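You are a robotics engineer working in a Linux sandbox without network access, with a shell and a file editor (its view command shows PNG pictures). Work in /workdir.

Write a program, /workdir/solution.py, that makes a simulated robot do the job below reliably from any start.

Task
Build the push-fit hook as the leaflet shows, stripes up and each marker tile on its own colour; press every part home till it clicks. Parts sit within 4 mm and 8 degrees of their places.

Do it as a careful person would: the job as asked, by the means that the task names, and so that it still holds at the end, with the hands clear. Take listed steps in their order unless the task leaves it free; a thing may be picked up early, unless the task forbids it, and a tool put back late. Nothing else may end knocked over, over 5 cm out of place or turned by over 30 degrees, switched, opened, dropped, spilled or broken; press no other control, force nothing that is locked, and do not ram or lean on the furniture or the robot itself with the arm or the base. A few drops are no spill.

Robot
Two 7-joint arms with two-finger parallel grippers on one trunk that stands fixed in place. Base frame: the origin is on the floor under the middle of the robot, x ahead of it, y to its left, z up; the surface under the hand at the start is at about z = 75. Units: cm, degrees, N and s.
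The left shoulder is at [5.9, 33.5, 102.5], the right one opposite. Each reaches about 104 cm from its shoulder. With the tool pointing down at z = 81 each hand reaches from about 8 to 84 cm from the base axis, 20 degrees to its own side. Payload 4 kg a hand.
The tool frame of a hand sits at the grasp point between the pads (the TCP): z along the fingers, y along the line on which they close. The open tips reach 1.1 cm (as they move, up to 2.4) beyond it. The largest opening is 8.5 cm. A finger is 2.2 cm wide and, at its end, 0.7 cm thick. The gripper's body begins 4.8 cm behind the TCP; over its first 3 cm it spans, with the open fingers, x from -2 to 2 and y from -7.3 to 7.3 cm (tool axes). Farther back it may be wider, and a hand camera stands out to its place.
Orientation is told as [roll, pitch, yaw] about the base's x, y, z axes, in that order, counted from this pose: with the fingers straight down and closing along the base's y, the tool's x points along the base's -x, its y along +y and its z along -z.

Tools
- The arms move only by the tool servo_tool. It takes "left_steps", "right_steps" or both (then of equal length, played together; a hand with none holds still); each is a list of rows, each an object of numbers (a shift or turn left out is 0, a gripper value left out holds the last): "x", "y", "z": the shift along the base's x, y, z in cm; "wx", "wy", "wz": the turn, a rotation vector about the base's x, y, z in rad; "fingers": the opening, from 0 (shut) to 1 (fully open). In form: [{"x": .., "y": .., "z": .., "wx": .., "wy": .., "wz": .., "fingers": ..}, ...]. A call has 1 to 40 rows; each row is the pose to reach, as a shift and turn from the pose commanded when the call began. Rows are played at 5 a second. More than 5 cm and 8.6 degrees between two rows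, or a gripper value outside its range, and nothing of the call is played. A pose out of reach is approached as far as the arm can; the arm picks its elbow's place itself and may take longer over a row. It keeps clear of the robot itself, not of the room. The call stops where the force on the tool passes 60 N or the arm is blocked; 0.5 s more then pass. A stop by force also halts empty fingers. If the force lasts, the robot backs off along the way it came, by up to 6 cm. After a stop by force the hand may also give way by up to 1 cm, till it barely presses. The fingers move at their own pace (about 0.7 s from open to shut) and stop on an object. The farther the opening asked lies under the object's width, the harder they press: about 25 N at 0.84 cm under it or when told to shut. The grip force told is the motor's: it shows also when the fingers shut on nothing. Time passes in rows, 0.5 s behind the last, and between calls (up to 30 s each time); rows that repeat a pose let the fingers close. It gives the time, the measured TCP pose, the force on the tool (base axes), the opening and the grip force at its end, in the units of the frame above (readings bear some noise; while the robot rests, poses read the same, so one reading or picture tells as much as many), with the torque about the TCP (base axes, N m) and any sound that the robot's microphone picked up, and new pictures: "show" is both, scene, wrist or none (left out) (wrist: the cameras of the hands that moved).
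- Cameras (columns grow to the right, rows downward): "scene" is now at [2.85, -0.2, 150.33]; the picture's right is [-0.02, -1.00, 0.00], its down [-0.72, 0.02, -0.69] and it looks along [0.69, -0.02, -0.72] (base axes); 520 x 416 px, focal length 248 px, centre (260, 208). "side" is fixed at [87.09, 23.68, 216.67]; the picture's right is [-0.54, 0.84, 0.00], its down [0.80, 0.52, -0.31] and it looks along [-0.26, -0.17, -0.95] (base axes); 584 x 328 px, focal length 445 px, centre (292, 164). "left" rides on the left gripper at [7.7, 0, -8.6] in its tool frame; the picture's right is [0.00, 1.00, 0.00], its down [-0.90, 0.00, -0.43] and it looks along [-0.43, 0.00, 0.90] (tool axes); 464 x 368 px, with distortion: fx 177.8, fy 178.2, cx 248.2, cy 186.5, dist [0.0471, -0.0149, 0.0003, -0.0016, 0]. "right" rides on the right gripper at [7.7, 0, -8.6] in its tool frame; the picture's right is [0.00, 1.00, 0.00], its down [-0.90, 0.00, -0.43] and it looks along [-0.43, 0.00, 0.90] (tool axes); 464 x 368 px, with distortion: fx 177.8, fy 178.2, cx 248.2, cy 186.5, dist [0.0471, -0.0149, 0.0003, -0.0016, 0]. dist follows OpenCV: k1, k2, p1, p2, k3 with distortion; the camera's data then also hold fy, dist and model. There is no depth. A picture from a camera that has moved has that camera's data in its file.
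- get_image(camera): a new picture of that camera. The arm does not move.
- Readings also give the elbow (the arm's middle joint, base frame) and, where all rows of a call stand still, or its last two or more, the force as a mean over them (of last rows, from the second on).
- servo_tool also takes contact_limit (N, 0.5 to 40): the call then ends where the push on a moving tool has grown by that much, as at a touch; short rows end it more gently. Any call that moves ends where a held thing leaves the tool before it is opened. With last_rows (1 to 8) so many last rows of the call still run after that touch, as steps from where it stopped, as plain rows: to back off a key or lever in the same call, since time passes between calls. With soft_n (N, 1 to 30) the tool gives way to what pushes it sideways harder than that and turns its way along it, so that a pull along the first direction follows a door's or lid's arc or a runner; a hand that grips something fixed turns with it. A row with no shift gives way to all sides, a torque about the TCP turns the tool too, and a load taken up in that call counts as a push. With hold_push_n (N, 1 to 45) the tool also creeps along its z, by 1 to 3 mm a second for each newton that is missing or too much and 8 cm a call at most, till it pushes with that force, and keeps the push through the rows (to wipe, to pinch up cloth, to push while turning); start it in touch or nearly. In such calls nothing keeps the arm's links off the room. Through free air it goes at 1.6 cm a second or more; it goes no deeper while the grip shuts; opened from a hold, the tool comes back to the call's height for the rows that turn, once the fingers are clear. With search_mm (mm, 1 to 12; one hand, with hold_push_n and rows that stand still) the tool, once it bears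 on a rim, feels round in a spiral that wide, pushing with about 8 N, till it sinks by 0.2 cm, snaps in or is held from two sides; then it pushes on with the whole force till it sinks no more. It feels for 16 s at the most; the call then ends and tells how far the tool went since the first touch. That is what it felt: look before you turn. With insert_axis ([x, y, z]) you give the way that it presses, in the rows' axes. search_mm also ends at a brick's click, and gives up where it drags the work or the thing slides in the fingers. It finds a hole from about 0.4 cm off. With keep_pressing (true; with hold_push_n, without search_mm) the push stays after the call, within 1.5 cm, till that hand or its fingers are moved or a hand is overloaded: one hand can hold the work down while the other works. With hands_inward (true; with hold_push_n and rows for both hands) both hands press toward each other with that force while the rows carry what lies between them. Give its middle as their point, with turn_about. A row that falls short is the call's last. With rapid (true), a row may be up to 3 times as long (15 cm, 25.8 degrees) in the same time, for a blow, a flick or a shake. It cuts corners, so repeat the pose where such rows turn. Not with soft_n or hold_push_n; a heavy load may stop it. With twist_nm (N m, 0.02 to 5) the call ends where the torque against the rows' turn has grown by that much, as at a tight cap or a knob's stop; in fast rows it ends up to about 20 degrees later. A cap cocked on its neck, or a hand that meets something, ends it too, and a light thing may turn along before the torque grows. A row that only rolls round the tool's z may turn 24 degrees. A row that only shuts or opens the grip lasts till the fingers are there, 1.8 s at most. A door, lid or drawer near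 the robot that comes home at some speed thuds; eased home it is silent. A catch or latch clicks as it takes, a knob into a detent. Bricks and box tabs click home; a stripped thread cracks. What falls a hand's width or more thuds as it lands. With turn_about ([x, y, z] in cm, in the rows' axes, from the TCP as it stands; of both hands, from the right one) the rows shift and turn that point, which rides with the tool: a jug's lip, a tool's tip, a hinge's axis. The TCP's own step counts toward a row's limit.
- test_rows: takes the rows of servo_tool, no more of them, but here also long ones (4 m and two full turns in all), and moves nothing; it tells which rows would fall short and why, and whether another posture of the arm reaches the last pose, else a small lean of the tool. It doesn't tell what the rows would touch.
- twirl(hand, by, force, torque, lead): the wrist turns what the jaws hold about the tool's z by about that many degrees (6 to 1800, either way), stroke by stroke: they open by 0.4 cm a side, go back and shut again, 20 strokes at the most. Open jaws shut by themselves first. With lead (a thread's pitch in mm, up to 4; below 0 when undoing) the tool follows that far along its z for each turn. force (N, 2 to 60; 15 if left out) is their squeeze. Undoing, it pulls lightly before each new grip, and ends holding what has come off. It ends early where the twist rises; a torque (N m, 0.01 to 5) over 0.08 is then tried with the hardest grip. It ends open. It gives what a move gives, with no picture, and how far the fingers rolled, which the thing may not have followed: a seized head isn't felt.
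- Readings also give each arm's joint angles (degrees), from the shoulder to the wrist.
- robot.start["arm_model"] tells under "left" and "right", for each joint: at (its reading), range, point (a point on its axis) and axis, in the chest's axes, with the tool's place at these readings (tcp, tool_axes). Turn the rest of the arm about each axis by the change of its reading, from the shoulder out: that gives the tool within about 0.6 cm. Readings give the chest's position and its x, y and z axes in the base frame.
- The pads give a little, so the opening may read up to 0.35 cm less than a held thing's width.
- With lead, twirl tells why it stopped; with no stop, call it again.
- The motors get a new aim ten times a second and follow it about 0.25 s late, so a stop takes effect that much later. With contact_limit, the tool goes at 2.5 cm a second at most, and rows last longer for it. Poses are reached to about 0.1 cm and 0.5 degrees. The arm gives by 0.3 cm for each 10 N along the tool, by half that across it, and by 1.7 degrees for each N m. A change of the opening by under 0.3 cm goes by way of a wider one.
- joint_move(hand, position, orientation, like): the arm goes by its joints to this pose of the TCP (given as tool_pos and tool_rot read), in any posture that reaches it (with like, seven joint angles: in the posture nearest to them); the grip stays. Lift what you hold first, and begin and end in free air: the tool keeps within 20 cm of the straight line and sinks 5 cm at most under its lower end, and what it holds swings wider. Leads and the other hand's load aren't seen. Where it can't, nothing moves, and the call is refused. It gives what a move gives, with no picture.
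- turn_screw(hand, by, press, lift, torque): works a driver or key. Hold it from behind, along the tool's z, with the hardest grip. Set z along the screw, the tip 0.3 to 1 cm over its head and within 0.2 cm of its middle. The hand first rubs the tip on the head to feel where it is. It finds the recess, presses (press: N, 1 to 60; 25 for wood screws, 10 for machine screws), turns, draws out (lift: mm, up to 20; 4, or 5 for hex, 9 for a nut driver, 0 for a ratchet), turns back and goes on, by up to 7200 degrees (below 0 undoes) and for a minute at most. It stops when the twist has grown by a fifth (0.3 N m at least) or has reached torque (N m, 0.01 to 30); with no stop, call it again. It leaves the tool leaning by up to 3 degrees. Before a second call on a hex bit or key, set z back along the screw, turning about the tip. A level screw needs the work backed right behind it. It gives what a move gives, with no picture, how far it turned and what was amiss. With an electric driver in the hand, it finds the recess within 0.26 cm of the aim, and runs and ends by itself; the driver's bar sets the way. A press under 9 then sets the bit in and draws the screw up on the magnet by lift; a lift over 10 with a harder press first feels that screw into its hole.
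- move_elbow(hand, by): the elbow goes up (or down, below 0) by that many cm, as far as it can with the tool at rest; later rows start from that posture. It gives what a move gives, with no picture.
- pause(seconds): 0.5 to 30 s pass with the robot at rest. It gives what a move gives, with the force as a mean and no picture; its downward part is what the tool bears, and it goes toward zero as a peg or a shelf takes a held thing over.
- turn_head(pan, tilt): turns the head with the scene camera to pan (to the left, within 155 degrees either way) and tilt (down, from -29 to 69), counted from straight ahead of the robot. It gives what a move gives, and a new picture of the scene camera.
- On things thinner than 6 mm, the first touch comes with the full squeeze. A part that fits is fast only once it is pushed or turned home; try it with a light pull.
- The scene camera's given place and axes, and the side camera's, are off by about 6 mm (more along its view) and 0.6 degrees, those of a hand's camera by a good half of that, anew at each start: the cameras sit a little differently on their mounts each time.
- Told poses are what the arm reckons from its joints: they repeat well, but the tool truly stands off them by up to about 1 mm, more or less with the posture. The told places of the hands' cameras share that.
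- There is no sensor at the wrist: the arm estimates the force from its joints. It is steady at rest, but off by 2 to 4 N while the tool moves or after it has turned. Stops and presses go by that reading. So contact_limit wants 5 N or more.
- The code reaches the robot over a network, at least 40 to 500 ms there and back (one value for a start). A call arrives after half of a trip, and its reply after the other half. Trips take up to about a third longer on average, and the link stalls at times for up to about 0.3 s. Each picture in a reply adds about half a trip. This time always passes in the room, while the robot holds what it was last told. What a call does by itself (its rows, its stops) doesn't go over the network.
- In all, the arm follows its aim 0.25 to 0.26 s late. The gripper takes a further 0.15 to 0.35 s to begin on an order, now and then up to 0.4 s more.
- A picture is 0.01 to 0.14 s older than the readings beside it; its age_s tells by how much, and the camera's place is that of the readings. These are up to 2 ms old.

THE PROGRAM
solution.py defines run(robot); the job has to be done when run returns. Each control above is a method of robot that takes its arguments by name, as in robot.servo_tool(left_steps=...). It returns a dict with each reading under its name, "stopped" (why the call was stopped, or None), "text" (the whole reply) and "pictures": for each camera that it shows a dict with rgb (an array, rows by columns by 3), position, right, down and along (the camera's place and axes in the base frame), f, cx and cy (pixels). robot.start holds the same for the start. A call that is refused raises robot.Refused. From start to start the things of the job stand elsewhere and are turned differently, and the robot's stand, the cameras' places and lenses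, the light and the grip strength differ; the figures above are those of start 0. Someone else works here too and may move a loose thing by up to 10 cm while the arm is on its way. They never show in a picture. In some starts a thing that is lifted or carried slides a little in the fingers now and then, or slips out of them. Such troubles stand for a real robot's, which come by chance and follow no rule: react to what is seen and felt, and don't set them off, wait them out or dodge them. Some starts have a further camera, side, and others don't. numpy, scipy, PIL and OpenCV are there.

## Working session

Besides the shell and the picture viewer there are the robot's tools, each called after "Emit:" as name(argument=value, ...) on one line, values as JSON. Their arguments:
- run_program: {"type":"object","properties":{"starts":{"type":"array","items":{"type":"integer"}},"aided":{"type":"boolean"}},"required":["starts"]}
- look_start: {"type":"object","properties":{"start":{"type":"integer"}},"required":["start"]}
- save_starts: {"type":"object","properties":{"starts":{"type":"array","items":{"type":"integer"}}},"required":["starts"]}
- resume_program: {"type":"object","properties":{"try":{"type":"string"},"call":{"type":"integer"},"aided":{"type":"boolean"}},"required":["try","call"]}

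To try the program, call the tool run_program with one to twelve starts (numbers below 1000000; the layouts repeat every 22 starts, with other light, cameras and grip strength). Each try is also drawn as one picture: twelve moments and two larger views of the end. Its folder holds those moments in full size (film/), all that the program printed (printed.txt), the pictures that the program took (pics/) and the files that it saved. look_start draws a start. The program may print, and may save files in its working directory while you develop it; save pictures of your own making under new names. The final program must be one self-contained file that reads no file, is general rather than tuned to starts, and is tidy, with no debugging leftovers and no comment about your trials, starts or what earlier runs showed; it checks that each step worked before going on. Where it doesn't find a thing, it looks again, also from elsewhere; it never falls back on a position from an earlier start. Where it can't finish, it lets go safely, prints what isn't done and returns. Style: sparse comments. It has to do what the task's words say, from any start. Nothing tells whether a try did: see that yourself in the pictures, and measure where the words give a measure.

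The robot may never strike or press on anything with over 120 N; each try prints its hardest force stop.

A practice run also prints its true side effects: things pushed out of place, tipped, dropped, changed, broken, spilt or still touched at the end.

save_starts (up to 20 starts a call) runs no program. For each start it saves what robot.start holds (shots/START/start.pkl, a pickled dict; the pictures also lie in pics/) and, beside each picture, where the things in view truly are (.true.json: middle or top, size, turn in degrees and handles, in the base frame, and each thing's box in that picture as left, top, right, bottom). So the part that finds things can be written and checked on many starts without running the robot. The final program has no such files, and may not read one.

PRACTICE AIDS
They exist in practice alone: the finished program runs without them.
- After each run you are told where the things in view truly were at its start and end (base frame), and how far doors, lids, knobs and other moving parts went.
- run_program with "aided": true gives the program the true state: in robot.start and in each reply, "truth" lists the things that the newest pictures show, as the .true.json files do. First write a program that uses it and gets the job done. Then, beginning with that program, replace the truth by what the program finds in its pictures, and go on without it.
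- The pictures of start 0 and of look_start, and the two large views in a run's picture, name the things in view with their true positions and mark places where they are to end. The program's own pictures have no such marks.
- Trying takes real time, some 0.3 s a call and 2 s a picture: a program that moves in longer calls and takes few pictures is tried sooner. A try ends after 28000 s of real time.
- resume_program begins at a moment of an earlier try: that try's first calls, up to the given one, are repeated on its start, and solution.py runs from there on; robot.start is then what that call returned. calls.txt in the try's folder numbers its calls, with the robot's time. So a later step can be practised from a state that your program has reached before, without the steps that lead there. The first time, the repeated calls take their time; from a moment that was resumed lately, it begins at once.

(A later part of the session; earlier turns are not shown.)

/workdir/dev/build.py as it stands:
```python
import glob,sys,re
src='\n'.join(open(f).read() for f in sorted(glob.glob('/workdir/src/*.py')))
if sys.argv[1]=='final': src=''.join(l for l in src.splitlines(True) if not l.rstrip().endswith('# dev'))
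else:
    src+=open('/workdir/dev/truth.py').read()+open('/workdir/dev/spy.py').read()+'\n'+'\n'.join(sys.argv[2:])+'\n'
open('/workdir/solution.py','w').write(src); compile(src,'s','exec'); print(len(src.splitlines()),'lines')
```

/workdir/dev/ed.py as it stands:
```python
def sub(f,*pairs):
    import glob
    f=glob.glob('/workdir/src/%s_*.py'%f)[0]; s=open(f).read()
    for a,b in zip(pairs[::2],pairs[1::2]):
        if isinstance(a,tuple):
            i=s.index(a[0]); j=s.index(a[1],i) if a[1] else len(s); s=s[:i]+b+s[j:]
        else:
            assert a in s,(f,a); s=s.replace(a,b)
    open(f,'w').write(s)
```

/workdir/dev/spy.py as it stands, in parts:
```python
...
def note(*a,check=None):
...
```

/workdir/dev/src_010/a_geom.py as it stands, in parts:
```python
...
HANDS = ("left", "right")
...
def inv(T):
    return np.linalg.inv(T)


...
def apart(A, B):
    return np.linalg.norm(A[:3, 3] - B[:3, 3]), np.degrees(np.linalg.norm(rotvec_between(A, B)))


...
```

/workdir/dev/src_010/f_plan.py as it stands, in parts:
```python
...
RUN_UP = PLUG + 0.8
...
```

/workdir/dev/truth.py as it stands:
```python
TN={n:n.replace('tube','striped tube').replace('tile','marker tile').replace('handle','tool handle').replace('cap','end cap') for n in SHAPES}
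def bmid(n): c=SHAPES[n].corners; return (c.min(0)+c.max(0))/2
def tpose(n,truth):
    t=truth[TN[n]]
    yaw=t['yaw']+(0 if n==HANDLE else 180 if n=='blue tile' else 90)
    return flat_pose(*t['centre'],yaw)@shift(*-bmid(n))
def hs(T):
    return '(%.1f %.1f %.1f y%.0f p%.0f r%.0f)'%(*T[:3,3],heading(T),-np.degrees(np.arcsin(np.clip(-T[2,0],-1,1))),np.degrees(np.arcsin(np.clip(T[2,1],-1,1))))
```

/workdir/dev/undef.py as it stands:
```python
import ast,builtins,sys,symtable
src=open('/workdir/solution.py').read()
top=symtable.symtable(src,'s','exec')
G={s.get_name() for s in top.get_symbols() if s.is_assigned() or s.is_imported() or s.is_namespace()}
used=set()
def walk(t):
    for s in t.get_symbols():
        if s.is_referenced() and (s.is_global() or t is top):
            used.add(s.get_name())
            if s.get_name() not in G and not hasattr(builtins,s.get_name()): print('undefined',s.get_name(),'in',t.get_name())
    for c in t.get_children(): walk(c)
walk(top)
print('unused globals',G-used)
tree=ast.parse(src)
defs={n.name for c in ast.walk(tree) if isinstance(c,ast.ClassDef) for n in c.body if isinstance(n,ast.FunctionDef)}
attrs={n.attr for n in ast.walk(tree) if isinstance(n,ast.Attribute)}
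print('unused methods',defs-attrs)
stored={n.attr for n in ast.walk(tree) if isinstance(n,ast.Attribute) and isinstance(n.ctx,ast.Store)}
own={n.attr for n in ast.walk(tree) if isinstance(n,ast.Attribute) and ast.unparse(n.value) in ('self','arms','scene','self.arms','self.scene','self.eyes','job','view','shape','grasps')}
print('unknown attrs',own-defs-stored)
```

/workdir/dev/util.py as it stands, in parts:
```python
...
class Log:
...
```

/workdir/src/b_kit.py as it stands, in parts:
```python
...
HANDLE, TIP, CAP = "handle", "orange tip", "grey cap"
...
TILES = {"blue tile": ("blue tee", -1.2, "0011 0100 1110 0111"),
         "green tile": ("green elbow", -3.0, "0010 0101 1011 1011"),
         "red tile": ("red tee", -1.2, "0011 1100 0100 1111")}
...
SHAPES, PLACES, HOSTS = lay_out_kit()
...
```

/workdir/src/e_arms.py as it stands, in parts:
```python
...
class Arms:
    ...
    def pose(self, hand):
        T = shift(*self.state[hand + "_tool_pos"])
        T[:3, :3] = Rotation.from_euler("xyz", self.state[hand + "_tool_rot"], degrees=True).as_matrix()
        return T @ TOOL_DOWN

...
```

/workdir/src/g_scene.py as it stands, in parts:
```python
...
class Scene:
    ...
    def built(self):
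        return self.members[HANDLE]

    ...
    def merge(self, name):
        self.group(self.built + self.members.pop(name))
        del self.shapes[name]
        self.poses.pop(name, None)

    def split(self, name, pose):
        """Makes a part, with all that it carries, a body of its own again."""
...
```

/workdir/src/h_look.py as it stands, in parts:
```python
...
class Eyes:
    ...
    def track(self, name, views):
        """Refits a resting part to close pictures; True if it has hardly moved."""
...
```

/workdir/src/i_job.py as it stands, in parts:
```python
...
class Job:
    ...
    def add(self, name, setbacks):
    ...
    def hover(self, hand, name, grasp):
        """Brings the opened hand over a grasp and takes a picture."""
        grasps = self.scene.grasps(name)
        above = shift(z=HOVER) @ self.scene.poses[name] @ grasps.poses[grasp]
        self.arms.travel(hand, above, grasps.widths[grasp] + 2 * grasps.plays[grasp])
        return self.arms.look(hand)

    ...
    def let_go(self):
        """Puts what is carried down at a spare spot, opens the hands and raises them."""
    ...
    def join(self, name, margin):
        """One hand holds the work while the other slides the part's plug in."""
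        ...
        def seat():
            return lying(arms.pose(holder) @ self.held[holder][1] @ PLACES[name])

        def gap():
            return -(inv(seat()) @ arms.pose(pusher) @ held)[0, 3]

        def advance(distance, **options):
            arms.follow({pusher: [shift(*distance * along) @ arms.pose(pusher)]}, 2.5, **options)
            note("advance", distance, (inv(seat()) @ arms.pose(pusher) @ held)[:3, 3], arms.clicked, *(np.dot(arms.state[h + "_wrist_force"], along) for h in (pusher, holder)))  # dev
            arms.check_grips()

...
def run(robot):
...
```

View /workdir/runs/011_start9/film.png

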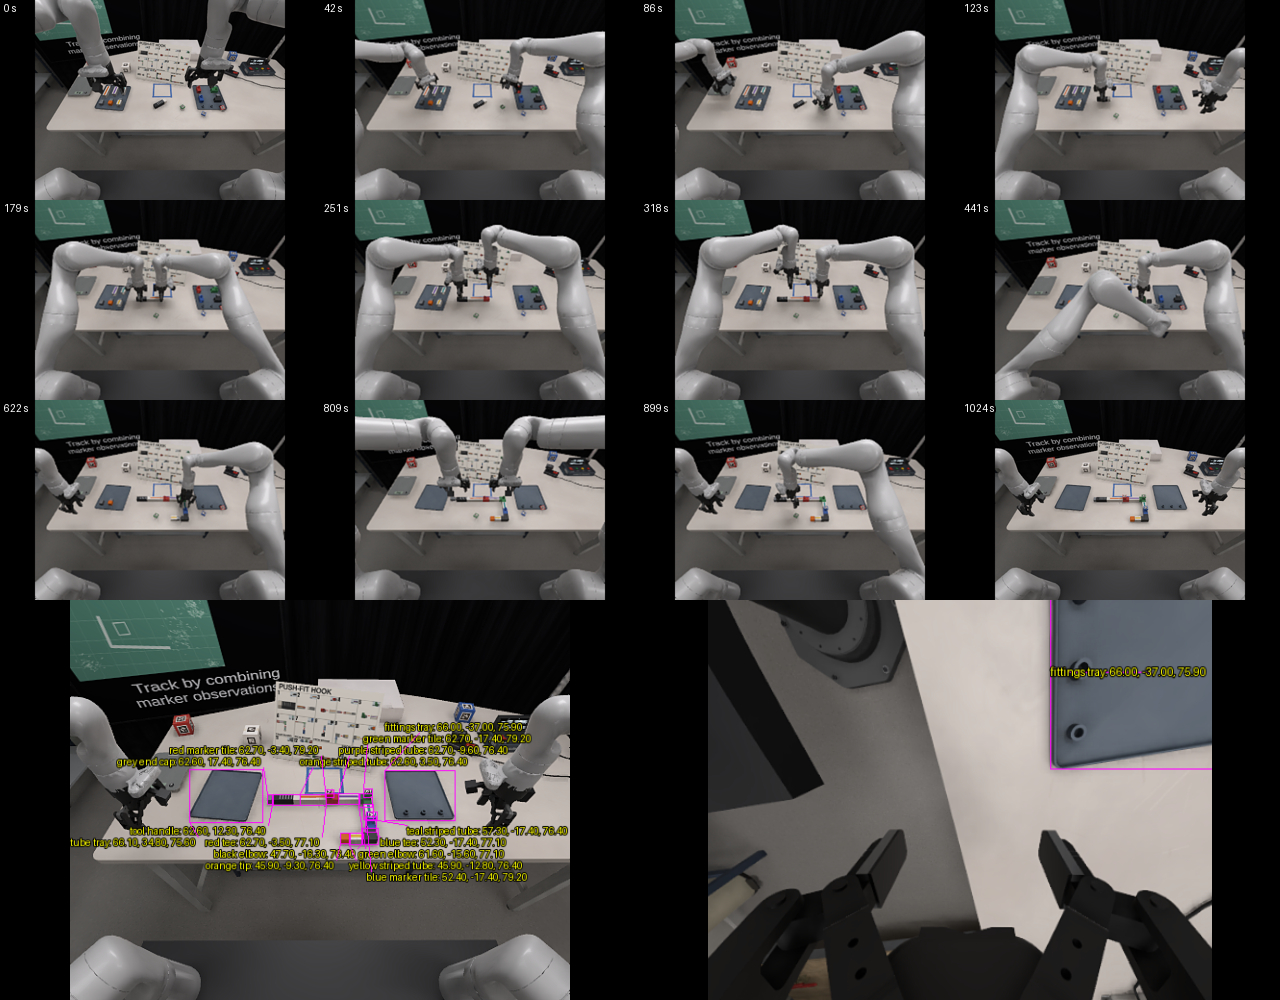

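```bash
cd /workdir && cat > dev/gaps.py <<'EOF'
from util import *
def gaps(tr):
    o=[]
    for n,h in HOSTS.items():
        if TN[n] in tr and TN[h] in tr:
            D=inv(tpose(h,tr)@inv(PLACES[h])@PLACES[n])@tpose(n,tr)
            o.append(D[2,3] if n in TILES else -D[0,3])
    return np.clip(o,-9,9)
if __name__=='__main__':
    for a in sys.argv[1:]:
        r,*ns=a.split(':'); l=Log(r)
        for n in map(int,ns or [max(l.pics)]): print(r,n,gaps(l.pics[max(k for k in l.pics if k<=n)]['truth']))
EOF
OMP_NUM_THREADS=1 python dev/gaps.py 010_start9:398:403:406:424:486 011_start9:11:32:66:74:188 010_start1 010_start2 010_start3 010_start15 010_start21
```

```text
010_start9 398 [ 0.04  0.05 -0.05  0.05  0.03  0.05 -0.    0.08  0.    2.59 -3.   -3.   -2.6 ]
010_start9 403 [ 0.04  0.05  0.05  0.05  0.03  0.05 -0.    0.08  0.    2.59 -3.   -3.   -2.6 ]
010_start9 406 [ 0.04  0.05  0.05  0.05  0.03  0.05 -0.    0.08  0.    2.58 -3.   -3.   -2.6 ]
010_start9 424 [ 0.03  0.65  0.05 -0.03  0.    0.05  0.02 -0.05  0.1  -0.01 -3.   -3.   -2.6 ]
010_start9 486 [ 0.03  0.65  0.05 -0.03  0.   -0.05  0.02  0.05  0.   -0.01  0.    0.    3.2 ]
011_start9 11 [ 0.04  0.05  0.05 -0.05  0.03  0.05 -0.    0.08  0.    2.59 -3.   -3.   -2.6 ]
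011_start9 32 [ 0.04  0.05  0.05 -0.05  0.03  0.05 -0.    0.08  0.    2.59 -3.   -3.   -2.6 ]
011_start9 66 [-0.06  0.15  0.05  0.05 -0.06  0.05 -0.    0.08  0.    2.59 -3.   -3.   -2.6 ]
011_start9 74 [-0.07  0.05  0.05  0.05 -0.06  0.05 -0.02  0.02  0.1   0.19 -3.   -3.   -2.6 ]
011_start9 188 [ 0.04 -0.05  0.05  0.05  0.04 -0.05  0.1  -0.02  0.    0.18  0.    0.    0.  ]
010_start1 511 [-0.02 -0.05  0.06  0.02  0.01  0.06 -0.01  0.04  0.08  0.11  0.    0.    3.2 ]
010_start2 496 [-0.03  0.08 -0.03  0.08 -0.   -0.03  0.01  0.04  0.01  0.    0.    0.    3.3 ]
010_start3 562 [ 0.07 -0.    0.    0.02  0.01  0.06 -0.01  0.04 -0.   -0.03  0.    0.    3.1 ]
010_start15 618 [ 0.02  0.03 -0.05  0.07 -0.08  0.01  0.05 -0.05 -0.    0.01  0.    0.    3.2 ]
010_start21 538 [-0.05  0.05  0.02  0.01  0.01  0.01  0.04 -0.05  0.05  0.05  0.    0.    3.3 ]
```

```bash
cd /workdir && grep -h "advance -" runs/010_start*/out.txt | awk '{print $4}' | sort | uniq -c; cat > tmp/e6.py <<'EOF'
import sys; sys.path.insert(0,'dev')
from ed import sub
sub('e',
'        self.clicked = self.popped = False\n','        self.clicked = False\n        self.popped = []    # where the hands were when a joint was heard to open\n',
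'''        self.popped |= "pop" in str(reply.get("heard"))
''','''        if "pop" in str(reply.get("heard")):
            self.popped = [self.pose(hand) for hand in HANDS]
''')
sub('h',
('    def check_joints','        for name in [name for name in scene.built if'),
'''    def gaping_joint(self):
        """Looks along the work; gives a part that stands out of its socket and its pose, if there is one."""
        scene, poses, gaps, seen_from = self.scene, {}, [], np.zeros(3)
''',
'''        if gap > limit:
            scene.split(name, poses[name])
''','''        return (name, poses[name]) if gap > 0.35 else None
''')
sub('i',
('            if arms.popped or not scene.to_come:','    def add(self'),
'''            if arms.popped or not scene.to_come:
                with contextlib.suppress(Setback):
                    self.review()
            arms.clicked = False

    def review(self):
        """Finds an open joint. One that has popped need not gape, so each is pressed again until one clicks."""
        arms, scene = self.arms, self.scene
        hands, arms.popped, arms.clicked = arms.popped, [], False
        gaping = self.eyes.gaping_joint()
        if gaping:
            scene.split(*gaping)
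        elif hands:
            joints = {name: min(apart(T, scene.poses[HANDLE] @ PLACES[name])[0] for T in hands)
                      for name in scene.built[1:] if name not in TILES}
            for name in sorted(joints, key=joints.get):
                note("===== again", name)  # dev
                scene.split(name, scene.poses[HANDLE] @ PLACES[name])
                try:
                    self.join(name, HAND_GAP)
                except Setback as setback:
                    note("in vain", str(setback))  # dev
                    self.let_go()
                scene.merge(name)
                if arms.clicked or arms.popped:
                    return
            print("A joint may be loose: it was heard to pop, and none clicked again.")

''',
'ATTEMPTS = 8\n','ATTEMPTS = 8\nHAND_GAP = 1.7\n',
'self.join(name, 1.7 + 0.2','self.join(name, HAND_GAP + 0.2',
'        along = seat()[:3, 0]\n','        along, was_home = seat()[:3, 0], gap() < 0.4\n',
'(gap() + 1.0, 0.7, 0.7, 0.7, 0.7)','(gap() + 1.0, 0.7, 0.7, 0.7)',
'''            advance(gap() - RUN_UP, contact_limit=5)
''','''            if not was_home:
                advance(gap() - RUN_UP, contact_limit=5)
''')
EOF
python tmp/e6.py;  python dev/build.py dev ATTEMPTS=4 "RESUME=('010_start9',400)" "HOOK='job.arms.gripping={\"right\":2.8}; job.arms.popped=[job.arms.pose(\"right\")]; job.let_go(); job.review(); job.arms.clicked=False; job.build(); job.arms.popped=[job.arms.pose(\"right\")]; job.review()'"; python dev/undef.py
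```

```text
     53 -0.70
      7 -1.40
1874 lines
unused globals {'run'}
unused methods {'__getattr__', '__init__'}
unknown attrs set()
```

Emit:
resume_program(try="010_start9", call=400, aided=true)

```text
start 9: the program ran to its end; ended at 1411 s after 431 calls; force stops 0; side effects: none; picture: runs/012_start9/film.png
truly, at the start (base frame, cm): tool handle middle [58.9, -0.3, 76.4], turned 124.0 degrees; orange striped tube middle [71.3, 40.7, 76.8], turned -96.0 degrees; red tee middle [73.0, -30.4, 77.5], turned -90.0 degrees; purple striped tube middle [71.7, 34.2, 76.8], turned -96.0 degrees; green elbow middle [73.1, -42.5, 77.5], turned -90.0 degrees; teal striped tube middle [72.0, 27.7, 76.8], turned -96.0 degrees; blue tee middle [63.5, -30.4, 77.5], turned -90.0 degrees; black elbow middle [63.6, -42.5, 76.8], turned -90.0 degrees; yellow striped tube middle [60.0, 29.0, 76.8], turned -96.0 degrees; orange tip middle [60.2, 35.4, 76.8], turned -96.0 degrees; grey end cap middle [59.7, 41.9, 76.8], turned -96.0 degrees; red marker tile middle [54.7, -43.5, 76.6], turned -76.0 degrees; green marker tile middle [55.7, -16.0, 76.2], turned -145.0 degrees; blue marker tile middle [49.9, -29.7, 76.2], turned -31.0 degrees; tube tray middle [66.1, 34.8, 75.6], turned -96.0 degrees
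truly, at the end (base frame, cm): tool handle middle [62.3, 13.1, 76.4], turned 93.0 degrees; orange striped tube middle [62.7, 4.3, 76.4], turned 3.0 degrees; red tee middle [63.1, -2.7, 77.1], turned 3.0 degrees; purple striped tube middle [63.4, -8.8, 76.4], turned 3.0 degrees; green elbow middle [62.6, -14.8, 77.1], turned 3.0 degrees; teal striped tube middle [58.5, -16.8, 76.4], turned -87.0 degrees; blue tee middle [53.4, -17.1, 77.1], turned -87.0 degrees; black elbow middle [48.8, -16.2, 76.4], turned -87.0 degrees; yellow striped tube middle [46.8, -12.8, 76.4], turned -177.0 degrees; orange tip middle [46.7, -9.3, 76.4], turned -178.0 degrees; grey end cap middle [62.0, 18.0, 76.4], turned -177.0 degrees; red marker tile middle [63.1, -2.6, 79.2], turned 2.0 degrees; green marker tile middle [63.8, -16.6, 79.2], turned 3.0 degrees; blue marker tile middle [53.5, -17.1, 79.2], turned -87.0 degrees; fittings tray middle [66.0, -37.0, 75.9], turned -90.0 degrees; tube tray middle [66.1, 34.8, 75.6], turned -96.0 degrees
A joint may be loose: it was heard to pop, and none clicked again.
calls 431 clock 1411 cpu 29 wall 1243
```

```bash
cd /workdir && grep -E "=====|advance|snap|pop|vain|SETBACK|\] join " runs/012_start9/out.txt | cut -c1-150; OMP_NUM_THREADS=1 python dev/gaps.py 012_start9
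```

```text
[32 789s] ===== again red tee
[32 789s] join left (62.8 13.8 77.7 y90 p0 r-0) (62.8 -5.3 77.7 y90 p0 r-0)
[45 813s]   * servo_tool None snap
[45 813s] advance 1.09 [-0.06  0.03  0.01] True -9.00 6.10
[46 814s] advance -0.70 [-0.04  0.02  0.01] True -2.81 5.20
[76 865s] ===== grey cap
[76 865s] join right (62.7 -4.5 77.7 y-90 p-0 r-0) (63.3 21.3 77.7 y90 p-0 r-0)
[88 885s] advance 1.80 [-0.6   0.03  0.03] False -1.11 -1.10
[89 886s] advance 1.60 [-0.13 -0.02  0.01] False -9.61 5.60
[90 888s]   * servo_tool None snap
[90 888s] advance 0.70 [-0.05  0.    0.02] True -12.31 7.89
[91 889s] advance -1.40 [-0.02  0.06  0.  ] True -0.70 4.40
[95 893s] ===== blue tile
[120 932s]   * servo_tool None snap
[122 935s] ===== green tile
[145 972s]   * servo_tool stopped in row 5 (right hand): it sank and bears again, or is held from two sides; the commanded pose is now the measured on
[145 972s] search ['heard: snap', 'stopped in row 5 (right hand): it sank and bears again, or is held from two sides; the commanded pose is now the me
[147 975s] ===== red tile
[170 1012s]   * servo_tool None snap
[250 1107s] ===== again black elbow
[250 1107s] join right (56.8 -17.6 78.0 y-180 p-15 r-0) (46.0 -12.1 78.0 y90 p15 r-0)
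[264 1132s] advance 1.13 [-0.15  0.04 -0.03] False -10.00 6.70
[265 1133s] advance 0.70 [-0.15  0.01 -0.04] False -14.09 9.89
[266 1134s] advance 0.70 [-0.13  0.06 -0.06] False -18.09 14.89
[267 1135s] advance 0.70 [-0.12  0.08 -0.09] False -23.29 20.19
[268 1137s] advance -2.80 [-0.08  0.1  -0.07] False -1.10 4.09
[268 1137s] in vain the joint did not click home
[273 1144s] ===== again blue tee
[273 1144s] join right (58.3 -17.7 78.0 y180 p-15 r-0) (50.6 -17.7 78.1 y-0 p-30 r0)
[285 1168s] advance 1.12 [-0.12  0.01 -0.  ] False -10.60 8.09
[286 1169s] advance 0.70 [-0.1   0.02 -0.02] False -15.80 11.40
[287 1170s] advance 0.70 [-0.09  0.01 -0.04] False -20.91 19.80
[288 1171s] advance 0.70 [-0.05  0.02 -0.05] False -25.51 22.00
[289 1173s] advance -2.80 [-0.06  0.03 -0.03] False 0.31 2.70
[289 1173s] in vain the joint did not click home
[294 1180s] ===== again yellow tube
[294 1180s] join right (56.1 -17.7 78.0 y179 p-15 r-0) (46.7 -8.5 77.7 y89 p0 r0)
[306 1205s] advance 1.01 [ 0.05 -0.03 -0.03] False -8.98 5.40
[307 1206s] advance 0.70 [ 0.17 -0.11 -0.04] False -12.87 8.67
[308 1207s] advance 0.70 [ 0.22 -0.2  -0.08] False -16.45 11.18
[309 1208s] advance 0.70 [ 0.36 -0.27 -0.12] False -19.73 14.93
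[310 1210s] advance -2.80 [ 0.24 -0.17 -0.03] False 1.44 2.68
[310 1210s] in vain the joint did not click home
[315 1217s] ===== again teal tube
[315 1217s] join left (63.5 -12.7 78.0 y89 p15 r0) (50.8 -17.5 78.0 y179 p15 r0)
[319 1225s] ===== again orange tip
[319 1225s] join right (56.5 -17.5 78.0 y-179 p-15 r0) (46.8 -8.5 77.7 y91 p0 r0)
[333 1252s] advance 1.00 [ 0.02  0.09 -0.01] False -9.33 5.30
[334 1253s] advance 0.70 [ 0.07  0.01 -0.  ] False -13.83 8.43
[335 1254s] advance 0.70 [ 0.18 -0.03  0.  ] False -17.55 12.97
[336 1256s] advance 0.70 [ 0.31 -0.11 -0.03] False -21.58 15.67
[337 1258s] advance -2.80 [ 0.19 -0.07  0.01] False 2.97 6.69
[337 1258s] in vain the joint did not click home
[342 1264s] ===== again green elbow
[342 1264s] join left (63.3 0.2 77.7 y91 p-0 r0) (58.5 -17.6 77.7 y-179 p0 r0)
[346 1271s] ===== again purple tube
[346 1271s] join left (62.7 9.8 77.7 y92 p-0 r0) (63.5 -9.4 77.7 y92 p-0 r0)
[357 1291s] advance 1.05 [-0.09  0.07  0.01] False -7.66 4.81
[358 1292s] advance 0.70 [-0.05  0.05 -0.  ] False -13.20 8.13
[359 1294s] advance 0.70 [-0.07  0.06 -0.02] False -15.71 12.34
[360 1295s] advance 0.70 [-0.05  0.06 -0.05] False -21.61 15.65
[361 1297s] advance -2.80 [-0.03  0.05 -0.01] False -1.01 4.42
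[361 1297s] in vain the joint did not click home
[366 1304s] ===== again red tee
[366 1304s] join left (62.6 14.1 77.7 y92 p-0 r0) (63.3 -5.0 77.7 y92 p-0 r0)
[378 1325s] advance 1.07 [-0.1   0.   -0.02] False -11.51 4.56
[379 1326s] advance 0.70 [-0.08 -0.02 -0.05] False -12.60 8.29
[380 1327s] advance 0.70 [-0.06 -0.01 -0.05] False -17.20 12.11
[381 1328s] advance 0.70 [-0.04 -0.03 -0.07] False -19.97 15.62
[382 1330s] advance -2.80 [-0.03 -0.02 -0.04] False -1.59 4.39
[382 1330s] in vain the joint did not click home
[387 1337s] ===== again orange tube
[387 1337s] join left (62.4 14.4 77.7 y93 p-0 r0) (63.3 -4.7 77.7 y93 p-0 r0)
[399 1358s] advance 1.16 [-0.15 -0.03 -0.03] False -8.99 5.08
[400 1359s] advance 0.70 [-0.16 -0.01 -0.11] False -12.23 9.09
[401 1360s] advance 0.70 [-0.17 -0.07 -0.2 ] False -17.36 13.43
[402 1362s] advance 0.70 [-0.15 -0.08 -0.27] False -20.54 16.74
[403 1364s] advance -2.80 [-0.19 -0.01 -0.1 ] False -1.50 5.48
[403 1364s] in vain the joint did not click home
[408 1371s] ===== again grey cap
[408 1371s] join right (63.1 0.5 77.7 y93 p-0 r0) (62.2 19.8 77.7 y93 p0 r0)
[420 1391s] advance 1.02 [-0.01  0.04  0.01] False -8.75 3.18
[421 1392s] advance 0.70 [-0.02  0.08 -0.02] False -13.32 7.41
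[422 1394s] advance 0.70 [ 0.    0.01 -0.03] False -16.82 11.51
[423 1395s] advance 0.70 [-0.   -0.03 -0.02] False -20.43 15.06
[424 1397s] advance -2.80 [ 0.   -0.   -0.02] False 1.58 4.78
[424 1397s] in vain the joint did not click home
012_start9 419 [-0.06  0.06 -0.04  0.1  -0.07  0.05  0.05  0.08  0.    0.09  0.    0.    0.  ]
```

```bash
cd /workdir && grep -E "^\[(31[3-9]|34[0-6]|32[0-9]) .*tracked" runs/012_start9/out.txt | cut -c1-150; grep -h "tracked handle" runs/012_start9/out.txt | awk '{print $5}' | sort -n | head -5; grep -h -E "peg|in hand .* tile" runs/012_start9/out.txt | uniq| cut -c1-150
```

```text
[319 1225s] tracked handle 0.82 [0.81 1.59] ERR [0.02 0.05 0.  ] y-0.2 t0/0
[324 1236s] tracked handle 0.74 [0.03 0.06] ERR [0.04 0.07 0.  ] y-0.2 t0/0
[329 1246s] tracked orange tip 0.82 [0.06 1.08] ERR [0.   0.05 0.  ] y-0.2 t0/90
[329 1246s] tracked handle 0.72 [0.02 0.02] ERR [0.02 0.06 0.  ] y-0.2 t0/0
[346 1271s] tracked handle 0.80 [0.65 1.33] ERR [-0.05  0.03  0.  ] y0.2 t0/0
0.70
0.70
0.72
0.74
0.75
[115 925s] in hand blue tile [0.71 0.74] [-0.04 -0.06  0.09] -0.07 ERR [ 0.01  0.09 -0.09] y0.1 t0/1
[119 931s] peg [ 0.01 -0.03 -0.37] False [-0.3  1.2  2.8]
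[120 932s] peg [-0.02  0.01  0.04] True [-1.6  0.2  5.1]
[140 962s] in hand green tile [0.68 0.71] [-0.1   0.06  0.1 ] -0.48 ERR [ 0.03  0.06 -0.09] y0.4 t1/1
[144 967s] peg [-0.25  0.04 -1.06] False [0.9 0.7 1.4]
[145 972s] peg [ 0.06 -0.42  0.1 ] True [ 0.5 -1.1  1.8]
[165 1005s] in hand red tile [0.82 0.85] [ 0.02 -0.04  0.06] -0.20 ERR [ 0.02  0.02 -0.03] y0.6 t0/1
[169 1010s] peg [-0.06  0.05 -0.33] False [-1.3  1.   0.1]
[170 1012s] peg [0.04 0.04 0.03] True [-1.5 -0.5  3.8]
```

```bash
cd /workdir && cat > tmp/e7.py <<'EOF'
import sys; sys.path.insert(0,'dev')
from ed import sub
sub('i','''        if not eyes.track(HANDLE, views):
            return
''','''        if not eyes.track(HANDLE, views):
            views = [self.hover(holder, HANDLE, hold)]
            eyes.track(HANDLE, views)
''')
EOF
python tmp/e7.py;  python dev/build.py dev ATTEMPTS=5; rm -rf dev/src_013; cp -r src dev/src_013
cat > dev/sum.sh <<'EOF'
#!/bin/bash
# sum.sh NNN : short report of a batch
for d in /workdir/runs/$1_start*; do r=$(basename $d); echo "== $r snaps $(grep -c '\* .*snap' $d/out.txt) pops $(grep -c ' pop$' $d/out.txt) searches $(grep -c '\] search' $d/out.txt) entries $(grep -c 'advance 1.80' $d/out.txt) carries $(grep -c '\] carry' $d/out.txt)"; grep -E "SETBACK|REFUSED|thud|again" $d/out.txt | cut -c1-170; done
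EOF
chmod +x dev/sum.sh
```

```text
1873 lines
```

Emit:
run_program(starts=[26,27,28,29,30,32,33,34], aided=true)

```text
start 26: the program ran to its end; ended at 1179 s after 627 calls; force stops 0; side effects: none; picture: runs/013_start26/film.png
truly, at the start (base frame, cm): tool handle middle [68.3, -6.9, 76.4], turned -80.0 degrees; orange striped tube middle [77.4, 51.6, 76.8], turned -101.0 degrees; red tee middle [78.0, -20.4, 77.5], turned -90.0 degrees; purple striped tube middle [77.2, 45.1, 76.8], turned -101.0 degrees; green elbow middle [78.1, -32.5, 77.5], turned -90.0 degrees; teal striped tube middle [76.9, 38.7, 76.8], turned -101.0 degrees; blue tee middle [68.5, -20.4, 77.5], turned -90.0 degrees; black elbow middle [68.6, -32.5, 76.8], turned -90.0 degrees; yellow striped tube middle [65.1, 40.9, 76.8], turned -101.0 degrees; orange tip middle [65.8, 47.3, 76.8], turned -101.0 degrees; grey end cap middle [65.9, 53.8, 76.8], turned -101.0 degrees; red marker tile middle [62.8, 12.2, 76.2], turned -58.0 degrees; green marker tile middle [49.9, -5.1, 76.2], turned -32.0 degrees; blue marker tile middle [58.2, -41.2, 76.2], turned 103.0 degrees
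truly, at the end (base frame, cm): tool handle middle [68.0, 21.6, 76.4], turned 91.0 degrees; orange striped tube middle [68.2, 12.9, 76.4], turned 1.0 degrees; red tee middle [68.3, 5.8, 77.1], turned 1.0 degrees; purple striped tube middle [68.4, -0.3, 76.4], turned 1.0 degrees; green elbow middle [67.4, -6.3, 77.1], turned 1.0 degrees; teal striped tube middle [63.2, -8.1, 76.4], turned -89.0 degrees; blue tee middle [58.1, -8.2, 77.1], turned -89.0 degrees; black elbow middle [53.6, -7.2, 76.4], turned -89.0 degrees; yellow striped tube middle [51.7, -3.7, 76.4], turned -179.0 degrees; orange tip middle [51.7, -0.2, 76.4], turned -180.0 degrees; grey end cap middle [67.9, 26.6, 76.4], turned -179.0 degrees; red marker tile middle [68.3, 5.9, 79.2], turned 1.0 degrees; green marker tile middle [68.6, -8.0, 79.2], turned 0.0 degrees; blue marker tile middle [58.2, -8.2, 79.2], turned -90.0 degrees; tube tray middle [71.7, 46.2, 75.6], turned -101.0 degrees; fittings tray middle [71.0, -27.0, 75.9], turned -90.0 degrees
truly, parts that move: table scale tare button slides from 0 (shut) to 2 (open) mm: -0 at the start, -0 to -0 on the way, -0 at the end
orange tube: the red tile is not where it was
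calls 627 clock 1179 cpu 91 wall 1830

start 27: the program ran to its end; ended at 1111 s after 544 calls; force stops 0; side effects: none; picture: runs/013_start27/film.png
truly, at the start (base frame, cm): tool handle middle [44.5, 2.9, 76.4], turned -78.0 degrees; orange striped tube middle [67.3, 41.5, 76.8], turned -93.0 degrees; red tee middle [68.0, -30.4, 77.5], turned -90.0 degrees; purple striped tube middle [67.9, 35.1, 76.8], turned -93.0 degrees; green elbow middle [68.1, -42.5, 77.5], turned -90.0 degrees; teal striped tube middle [68.6, 28.6, 76.8], turned -93.0 degrees; blue tee middle [58.5, -30.4, 77.5], turned -90.0 degrees; black elbow middle [58.6, -42.5, 76.8], turned -90.0 degrees; yellow striped tube middle [56.6, 29.2, 76.8], turned -93.0 degrees; orange tip middle [56.4, 35.7, 76.8], turned -93.0 degrees; grey end cap middle [55.6, 42.1, 76.8], turned -93.0 degrees; red marker tile middle [57.6, -24.2, 76.0], turned 166.0 degrees; green marker tile middle [56.2, -53.7, 76.2], turned -67.0 degrees; blue marker tile middle [44.0, -43.9, 76.2], turned -41.0 degrees; fittings tray middle [61.0, -37.0, 75.9], turned -90.0 degrees; tube tray middle [62.4, 35.4, 75.6], turned -93.0 degrees
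truly, at the end (base frame, cm): tool handle middle [62.1, 13.3, 76.4], turned 87.0 degrees; orange striped tube middle [61.7, 4.5, 76.4], turned -3.0 degrees; red tee middle [61.4, -2.5, 77.1], turned -3.0 degrees; purple striped tube middle [61.1, -8.6, 76.4], turned -3.0 degrees; green elbow middle [59.8, -14.5, 77.1], turned -3.0 degrees; teal striped tube middle [55.4, -16.1, 76.4], turned -93.0 degrees; blue tee middle [50.3, -15.9, 77.1], turned -93.0 degrees; black elbow middle [45.9, -14.5, 76.4], turned -93.0 degrees; yellow striped tube middle [44.3, -10.9, 76.4], turned 177.0 degrees; orange tip middle [44.4, -7.4, 76.4], turned 176.0 degrees; grey end cap middle [62.3, 18.2, 76.4], turned 177.0 degrees; red marker tile middle [61.4, -2.4, 79.2], turned -2.0 degrees; green marker tile middle [60.8, -16.3, 79.2], turned -2.0 degrees; blue marker tile middle [50.4, -15.9, 79.2], turned -92.0 degrees; fittings tray middle [61.0, -37.0, 75.9], turned -90.0 degrees; tube tray middle [62.4, 35.4, 75.6], turned -93.0 degrees
truly, parts that move: table scale tare button slides from 0 (shut) to 2 (open) mm: -0 at the start, -0 to -0 on the way, -0 at the end
calls 544 clock 1111 cpu 67 wall 1736

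start 28: the program ran to its end; ended at 1317 s after 684 calls; force stops 0; side effects: none; picture: runs/013_start28/film.png
truly, at the start (base frame, cm): tool handle middle [43.2, 2.3, 76.4], turned 20.0 degrees; orange striped tube middle [66.9, 38.9, 76.8], turned -108.0 degrees; red tee middle [68.0, -30.4, 77.5], turned -90.0 degrees; purple striped tube middle [65.9, 32.4, 76.8], turned -108.0 degrees; green elbow middle [68.1, -42.5, 77.5], turned -90.0 degrees; teal striped tube middle [65.0, 26.0, 76.8], turned -108.0 degrees; blue tee middle [58.5, -30.4, 77.5], turned -90.0 degrees; black elbow middle [58.6, -42.5, 76.8], turned -90.0 degrees; yellow striped tube middle [53.5, 29.7, 76.8], turned -108.0 degrees; orange tip middle [54.9, 35.9, 76.8], turned -108.0 degrees; grey end cap middle [55.8, 42.4, 76.8], turned -108.0 degrees; red marker tile middle [48.6, -13.8, 76.2], turned -77.0 degrees; green marker tile middle [42.5, -28.3, 76.2], turned -178.0 degrees; blue marker tile middle [46.2, -20.3, 76.2], turned 131.0 degrees; fittings tray middle [61.0, -37.0, 75.9], turned -90.0 degrees; tube tray middle [60.6, 34.1, 75.6], turned -108.0 degrees
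truly, at the end (base frame, cm): tool handle middle [59.8, 10.2, 76.4], turned 90.0 degrees; orange striped tube middle [59.8, 1.4, 76.4], turned 0.0 degrees; red tee middle [59.8, -5.6, 77.1], turned 0.0 degrees; purple striped tube middle [59.8, -11.7, 76.4], turned 0.0 degrees; green elbow middle [58.7, -17.7, 77.1], turned 0.0 degrees; teal striped tube middle [54.4, -19.5, 76.4], turned -90.0 degrees; blue tee middle [49.4, -19.5, 77.1], turned -90.0 degrees; black elbow middle [44.9, -18.4, 76.4], turned -90.0 degrees; yellow striped tube middle [43.1, -14.8, 76.4], turned 180.0 degrees; orange tip middle [43.1, -11.3, 76.4], turned 179.0 degrees; grey end cap middle [59.8, 15.1, 76.4], turned -180.0 degrees; red marker tile middle [59.8, -5.5, 79.2], turned 0.0 degrees; green marker tile middle [59.8, -19.5, 79.2], turned 0.0 degrees; blue marker tile middle [49.5, -19.5, 79.2], turned -90.0 degrees; fittings tray middle [61.0, -37.0, 75.9], turned -90.0 degrees; tube tray middle [60.6, 34.1, 75.6], turned -108.0 degrees
truly, parts that move: table scale tare button slides from 0 (shut) to 2 (open) mm: -0 at the start, -0 to -0 on the way, -0 at the end
orange tube: the orange tube is not where it was
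black elbow: the right fingers are 0.0 cm apart instead of 2.8
calls 684 clock 1317 cpu 102 wall 2090

start 29: the program ran to its end; ended at 981 s after 565 calls; force stops 0; side effects: none; picture: runs/013_start29/film.png
truly, at the start (base frame, cm): tool handle middle [53.3, 18.4, 76.4], turned 119.0 degrees; orange striped tube middle [68.7, 44.8, 76.8], turned -97.0 degrees; red tee middle [68.0, -25.4, 77.5], turned -90.0 degrees; purple striped tube middle [69.0, 38.3, 76.8], turned -97.0 degrees; green elbow middle [68.1, -37.5, 77.5], turned -90.0 degrees; teal striped tube middle [69.3, 31.8, 76.8], turned -97.0 degrees; blue tee middle [58.5, -25.4, 77.5], turned -90.0 degrees; black elbow middle [58.6, -37.5, 76.8], turned -90.0 degrees; yellow striped tube middle [57.3, 33.2, 76.8], turned -97.0 degrees; orange tip middle [57.5, 39.6, 76.8], turned -97.0 degrees; grey end cap middle [57.1, 46.1, 76.8], turned -97.0 degrees; red marker tile middle [42.8, -7.2, 76.2], turned -35.0 degrees; green marker tile middle [43.6, -31.2, 76.2], turned -137.0 degrees; blue marker tile middle [51.5, -12.2, 76.2], turned 32.0 degrees; tube tray middle [63.5, 38.9, 75.6], turned -97.0 degrees; table scale tare button middle [64.4, 62.0, 76.9], slid to -0.0 (shut 0.0, open 0.2)
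truly, at the end (base frame, cm): tool handle middle [60.5, 15.9, 76.4], turned 89.0 degrees; orange striped tube middle [60.4, 7.1, 76.4], turned -1.0 degrees; red tee middle [60.3, 0.1, 77.1], turned -1.0 degrees; purple striped tube middle [60.2, -6.0, 76.4], turned -1.0 degrees; green elbow middle [59.1, -12.0, 77.1], turned -1.0 degrees; teal striped tube middle [54.8, -13.7, 76.4], turned -91.0 degrees; blue tee middle [49.7, -13.7, 77.1], turned -91.0 degrees; black elbow middle [45.2, -12.5, 76.4], turned -91.0 degrees; yellow striped tube middle [43.4, -9.0, 76.4], turned 179.0 degrees; orange tip middle [43.5, -5.4, 76.4], turned 179.0 degrees; grey end cap middle [60.5, 20.8, 76.4], turned 179.0 degrees; red marker tile middle [60.3, 0.2, 79.2], turned -1.0 degrees; green marker tile middle [60.1, -13.8, 79.2], turned -1.0 degrees; blue marker tile middle [49.8, -13.7, 79.2], turned -90.0 degrees; tube tray middle [63.5, 38.9, 75.6], turned -97.0 degrees; fittings tray middle [61.0, -32.0, 75.9], turned -90.0 degrees
truly, parts that move: table scale tare button slides from 0 (shut) to 2 (open) mm: -0 at the start, -0 to -0 on the way, -0 at the end
calls 565 clock 981 cpu 70 wall 1582

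start 30: the program ran to its end; ended at 1069 s after 542 calls; force stops 0; side effects: none; picture: runs/013_start30/film.png
truly, at the start (base frame, cm): tool handle middle [62.9, 13.0, 76.4], turned -40.0 degrees; orange striped tube middle [73.3, 44.2, 76.8], turned -96.0 degrees; red tee middle [73.0, -25.4, 77.5], turned -90.0 degrees; purple striped tube middle [73.7, 37.7, 76.8], turned -96.0 degrees; green elbow middle [73.1, -37.5, 77.5], turned -90.0 degrees; teal striped tube middle [74.0, 31.3, 76.8], turned -96.0 degrees; blue tee middle [63.5, -25.4, 77.5], turned -90.0 degrees; black elbow middle [63.6, -37.5, 76.8], turned -90.0 degrees; yellow striped tube middle [62.1, 32.4, 76.8], turned -96.0 degrees; orange tip middle [62.2, 38.9, 76.8], turned -96.0 degrees; grey end cap middle [61.7, 45.3, 76.8], turned -96.0 degrees; red marker tile middle [49.9, -27.4, 76.2], turned 152.0 degrees; green marker tile middle [56.3, -14.2, 76.2], turned 30.0 degrees; blue marker tile middle [49.7, -43.1, 76.2], turned -100.0 degrees; fittings tray middle [66.0, -32.0, 75.9], turned -90.0 degrees; table scale tare button middle [69.4, 62.0, 76.9], slid to -0.0 (shut 0.0, open 0.2)
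truly, at the end (base frame, cm): tool handle middle [62.9, 15.2, 76.4], turned 91.0 degrees; orange striped tube middle [63.0, 6.4, 76.4], turned 1.0 degrees; red tee middle [63.1, -0.7, 77.1], turned 1.0 degrees; purple striped tube middle [63.2, -6.7, 76.4], turned 1.0 degrees; green elbow middle [62.1, -12.7, 77.1], turned 1.0 degrees; teal striped tube middle [57.9, -14.6, 76.4], turned -89.0 degrees; blue tee middle [52.8, -14.6, 77.1], turned -89.0 degrees; black elbow middle [48.3, -13.6, 76.4], turned -89.0 degrees; yellow striped tube middle [46.4, -10.1, 76.4], turned -179.0 degrees; orange tip middle [46.4, -6.5, 76.4], turned 180.0 degrees; grey end cap middle [62.9, 20.1, 76.4], turned -179.0 degrees; red marker tile middle [63.1, -0.6, 79.2], turned 0.0 degrees; green marker tile middle [63.3, -14.5, 79.2], turned 0.0 degrees; blue marker tile middle [52.9, -14.6, 79.2], turned -90.0 degrees; tube tray middle [68.2, 38.3, 75.6], turned -96.0 degrees; fittings tray middle [66.0, -32.0, 75.9], turned -90.0 degrees
truly, parts that move: table scale tare button slides from 0 (shut) to 2 (open) mm: -0 at the start, -0 to -0 on the way, -0 at the end
calls 542 clock 1069 cpu 59 wall 1725

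start 32: the program ran to its end; ended at 1076 s after 616 calls; force stops 0; side effects: none; picture: runs/013_start32/film.png
truly, at the start (base frame, cm): tool handle middle [58.3, 6.1, 76.4], turned 66.0 degrees; orange striped tube middle [72.8, 47.7, 76.8], turned -119.0 degrees; red tee middle [73.0, -20.4, 77.5], turned -90.0 degrees; purple striped tube middle [70.7, 41.6, 76.8], turned -119.0 degrees; green elbow middle [73.1, -32.5, 77.5], turned -90.0 degrees; teal striped tube middle [68.5, 35.5, 76.8], turned -119.0 degrees; blue tee middle [63.5, -20.4, 77.5], turned -90.0 degrees; black elbow middle [63.6, -32.5, 76.8], turned -90.0 degrees; yellow striped tube middle [57.9, 41.3, 76.8], turned -119.0 degrees; orange tip middle [60.5, 47.2, 76.8], turned -119.0 degrees; grey end cap middle [62.6, 53.3, 76.8], turned -119.0 degrees; red marker tile middle [61.1, -10.8, 76.2], turned -74.0 degrees; green marker tile middle [45.8, -35.9, 76.2], turned -158.0 degrees; blue marker tile middle [49.2, -30.6, 76.2], turned -62.0 degrees; tube tray middle [65.8, 44.3, 75.6], turned -119.0 degrees; fittings tray middle [66.0, -27.0, 75.9], turned -90.0 degrees
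truly, at the end (base frame, cm): tool handle middle [60.3, 21.2, 76.4], turned 100.0 degrees; orange striped tube middle [61.8, 12.5, 76.4], turned 10.0 degrees; red tee middle [63.0, 5.6, 77.1], turned 10.0 degrees; purple striped tube middle [64.0, -0.4, 76.4], turned 10.0 degrees; green elbow middle [63.9, -6.5, 77.1], turned 10.0 degrees; teal striped tube middle [60.0, -9.0, 76.4], turned -80.0 degrees; blue tee middle [55.0, -9.8, 77.1], turned -80.0 degrees; black elbow middle [50.3, -9.5, 76.4], turned -80.0 degrees; yellow striped tube middle [48.0, -6.3, 76.4], turned -170.0 degrees; orange tip middle [47.4, -2.8, 76.4], turned -171.0 degrees; grey end cap middle [59.5, 26.0, 76.4], turned -170.0 degrees; red marker tile middle [63.0, 5.7, 79.2], turned 9.0 degrees; green marker tile middle [65.3, -8.1, 79.2], turned 10.0 degrees; blue marker tile middle [55.1, -9.8, 79.2], turned -81.0 degrees; tube tray middle [65.8, 44.3, 75.6], turned -119.0 degrees; fittings tray middle [66.0, -27.0, 75.9], turned -90.0 degrees
truly, parts that move: table scale tare button slides from 0 (shut) to 2 (open) mm: -0 at the start, -0 to -0 on the way, -0 at the end
yellow tube: the left fingers are 0.0 cm apart instead of 2.8
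calls 616 clock 1076 cpu 90 wall 1759

start 33: the program ran to its end; ended at 1278 s after 604 calls; force stops 0; side effects: none; picture: runs/013_start33/film.png
truly, at the start (base frame, cm): tool handle middle [49.9, 7.7, 76.4], turned 52.0 degrees; orange striped tube middle [70.0, 40.9, 76.8], turned -87.0 degrees; red tee middle [73.0, -30.4, 77.5], turned -90.0 degrees; purple striped tube middle [71.4, 34.6, 76.8], turned -87.0 degrees; green elbow middle [73.1, -42.5, 77.5], turned -90.0 degrees; teal striped tube middle [72.7, 28.3, 76.8], turned -87.0 degrees; blue tee middle [63.5, -30.4, 77.5], turned -90.0 degrees; black elbow middle [63.6, -42.5, 76.8], turned -90.0 degrees; yellow striped tube middle [60.7, 27.6, 76.8], turned -87.0 degrees; orange tip middle [59.8, 33.9, 76.8], turned -87.0 degrees; grey end cap middle [58.4, 40.3, 76.8], turned -87.0 degrees; red marker tile middle [47.8, -6.9, 76.2], turned 136.0 degrees; green marker tile middle [46.9, -14.9, 76.2], turned 12.0 degrees; blue marker tile middle [51.8, -25.7, 76.0], turned 174.0 degrees; fittings tray middle [66.0, -37.0, 75.9], turned -90.0 degrees; tube tray middle [65.8, 34.3, 75.6], turned -87.0 degrees
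truly, at the end (base frame, cm): tool handle middle [63.0, 11.0, 76.4], turned 90.0 degrees; orange striped tube middle [63.0, 2.3, 76.4], turned 0.0 degrees; red tee middle [63.1, -4.8, 77.1], turned 0.0 degrees; purple striped tube middle [63.1, -10.9, 76.4], turned 0.0 degrees; green elbow middle [62.0, -16.8, 77.1], turned 0.0 degrees; teal striped tube middle [57.8, -18.7, 76.4], turned -90.0 degrees; blue tee middle [52.7, -18.7, 77.1], turned -90.0 degrees; black elbow middle [48.2, -17.6, 76.4], turned -90.0 degrees; yellow striped tube middle [46.3, -14.1, 76.4], turned -180.0 degrees; orange tip middle [46.4, -10.6, 76.4], turned 179.0 degrees; grey end cap middle [63.0, 16.0, 76.4], turned -180.0 degrees; red marker tile middle [63.1, -4.7, 79.2], turned 0.0 degrees; green marker tile middle [63.1, -18.6, 79.2], turned 0.0 degrees; blue marker tile middle [52.8, -18.7, 79.2], turned -89.0 degrees; fittings tray middle [66.0, -37.0, 75.9], turned -90.0 degrees; tube tray middle [65.8, 34.3, 75.6], turned -87.0 degrees
truly, parts that move: table scale tare button slides from 0 (shut) to 2 (open) mm: -0 at the start, -0 to -0 on the way, -0 at the end
purple tube: the left fingers are 0.0 cm apart instead of 2.8
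calls 604 clock 1278 cpu 104 wall 1946

start 34: the program ran to its end; ended at 1041 s after 571 calls; force stops 0; side effects: none; picture: runs/013_start34/film.png
truly, at the start (base frame, cm): tool handle middle [63.5, 8.8, 76.4], turned -135.0 degrees; orange striped tube middle [76.6, 50.2, 76.8], turned -92.0 degrees; red tee middle [78.0, -20.4, 77.5], turned -90.0 degrees; purple striped tube middle [77.3, 43.8, 76.8], turned -92.0 degrees; green elbow middle [78.1, -32.5, 77.5], turned -90.0 degrees; teal striped tube middle [78.1, 37.3, 76.8], turned -92.0 degrees; blue tee middle [68.5, -20.4, 77.5], turned -90.0 degrees; black elbow middle [68.6, -32.5, 76.8], turned -90.0 degrees; yellow striped tube middle [66.0, 37.8, 76.8], turned -92.0 degrees; orange tip middle [65.8, 44.2, 76.8], turned -92.0 degrees; grey end cap middle [64.9, 50.7, 76.8], turned -92.0 degrees; red marker tile middle [55.4, -13.5, 76.2], turned 129.0 degrees; green marker tile middle [54.0, -22.2, 76.2], turned -169.0 degrees; blue marker tile middle [68.7, -9.7, 76.2], turned 150.0 degrees; fittings tray middle [71.0, -27.0, 75.9], turned -90.0 degrees; tube tray middle [71.8, 44.0, 75.6], turned -92.0 degrees
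truly, at the end (base frame, cm): tool handle middle [65.1, 21.3, 76.4], turned 97.0 degrees; orange striped tube middle [66.2, 12.6, 76.4], turned 7.0 degrees; red tee middle [67.1, 5.6, 77.1], turned 7.0 degrees; purple striped tube middle [67.9, -0.4, 76.4], turned 7.0 degrees; green elbow middle [67.6, -6.5, 77.1], turned 7.0 degrees; teal striped tube middle [63.6, -8.8, 76.4], turned -83.0 degrees; blue tee middle [58.5, -9.4, 77.1], turned -83.0 degrees; black elbow middle [53.9, -8.9, 76.4], turned -83.0 degrees; yellow striped tube middle [51.7, -5.7, 76.4], turned -173.0 degrees; orange tip middle [51.3, -2.1, 76.4], turned -174.0 degrees; grey end cap middle [64.5, 26.2, 76.4], turned -173.0 degrees; red marker tile middle [67.1, 5.7, 79.2], turned 7.0 degrees; green marker tile middle [68.9, -8.1, 79.2], turned 7.0 degrees; blue marker tile middle [58.6, -9.4, 79.2], turned -83.0 degrees; tube tray middle [71.8, 44.0, 75.6], turned -92.0 degrees; fittings tray middle [71.0, -27.0, 75.9], turned -90.0 degrees
truly, parts that move: table scale tare button slides from 0 (shut) to 2 (open) mm: -0 at the start, -0 to -0 on the way, -0 at the end
calls 571 clock 1041 cpu 64 wall 1655
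```

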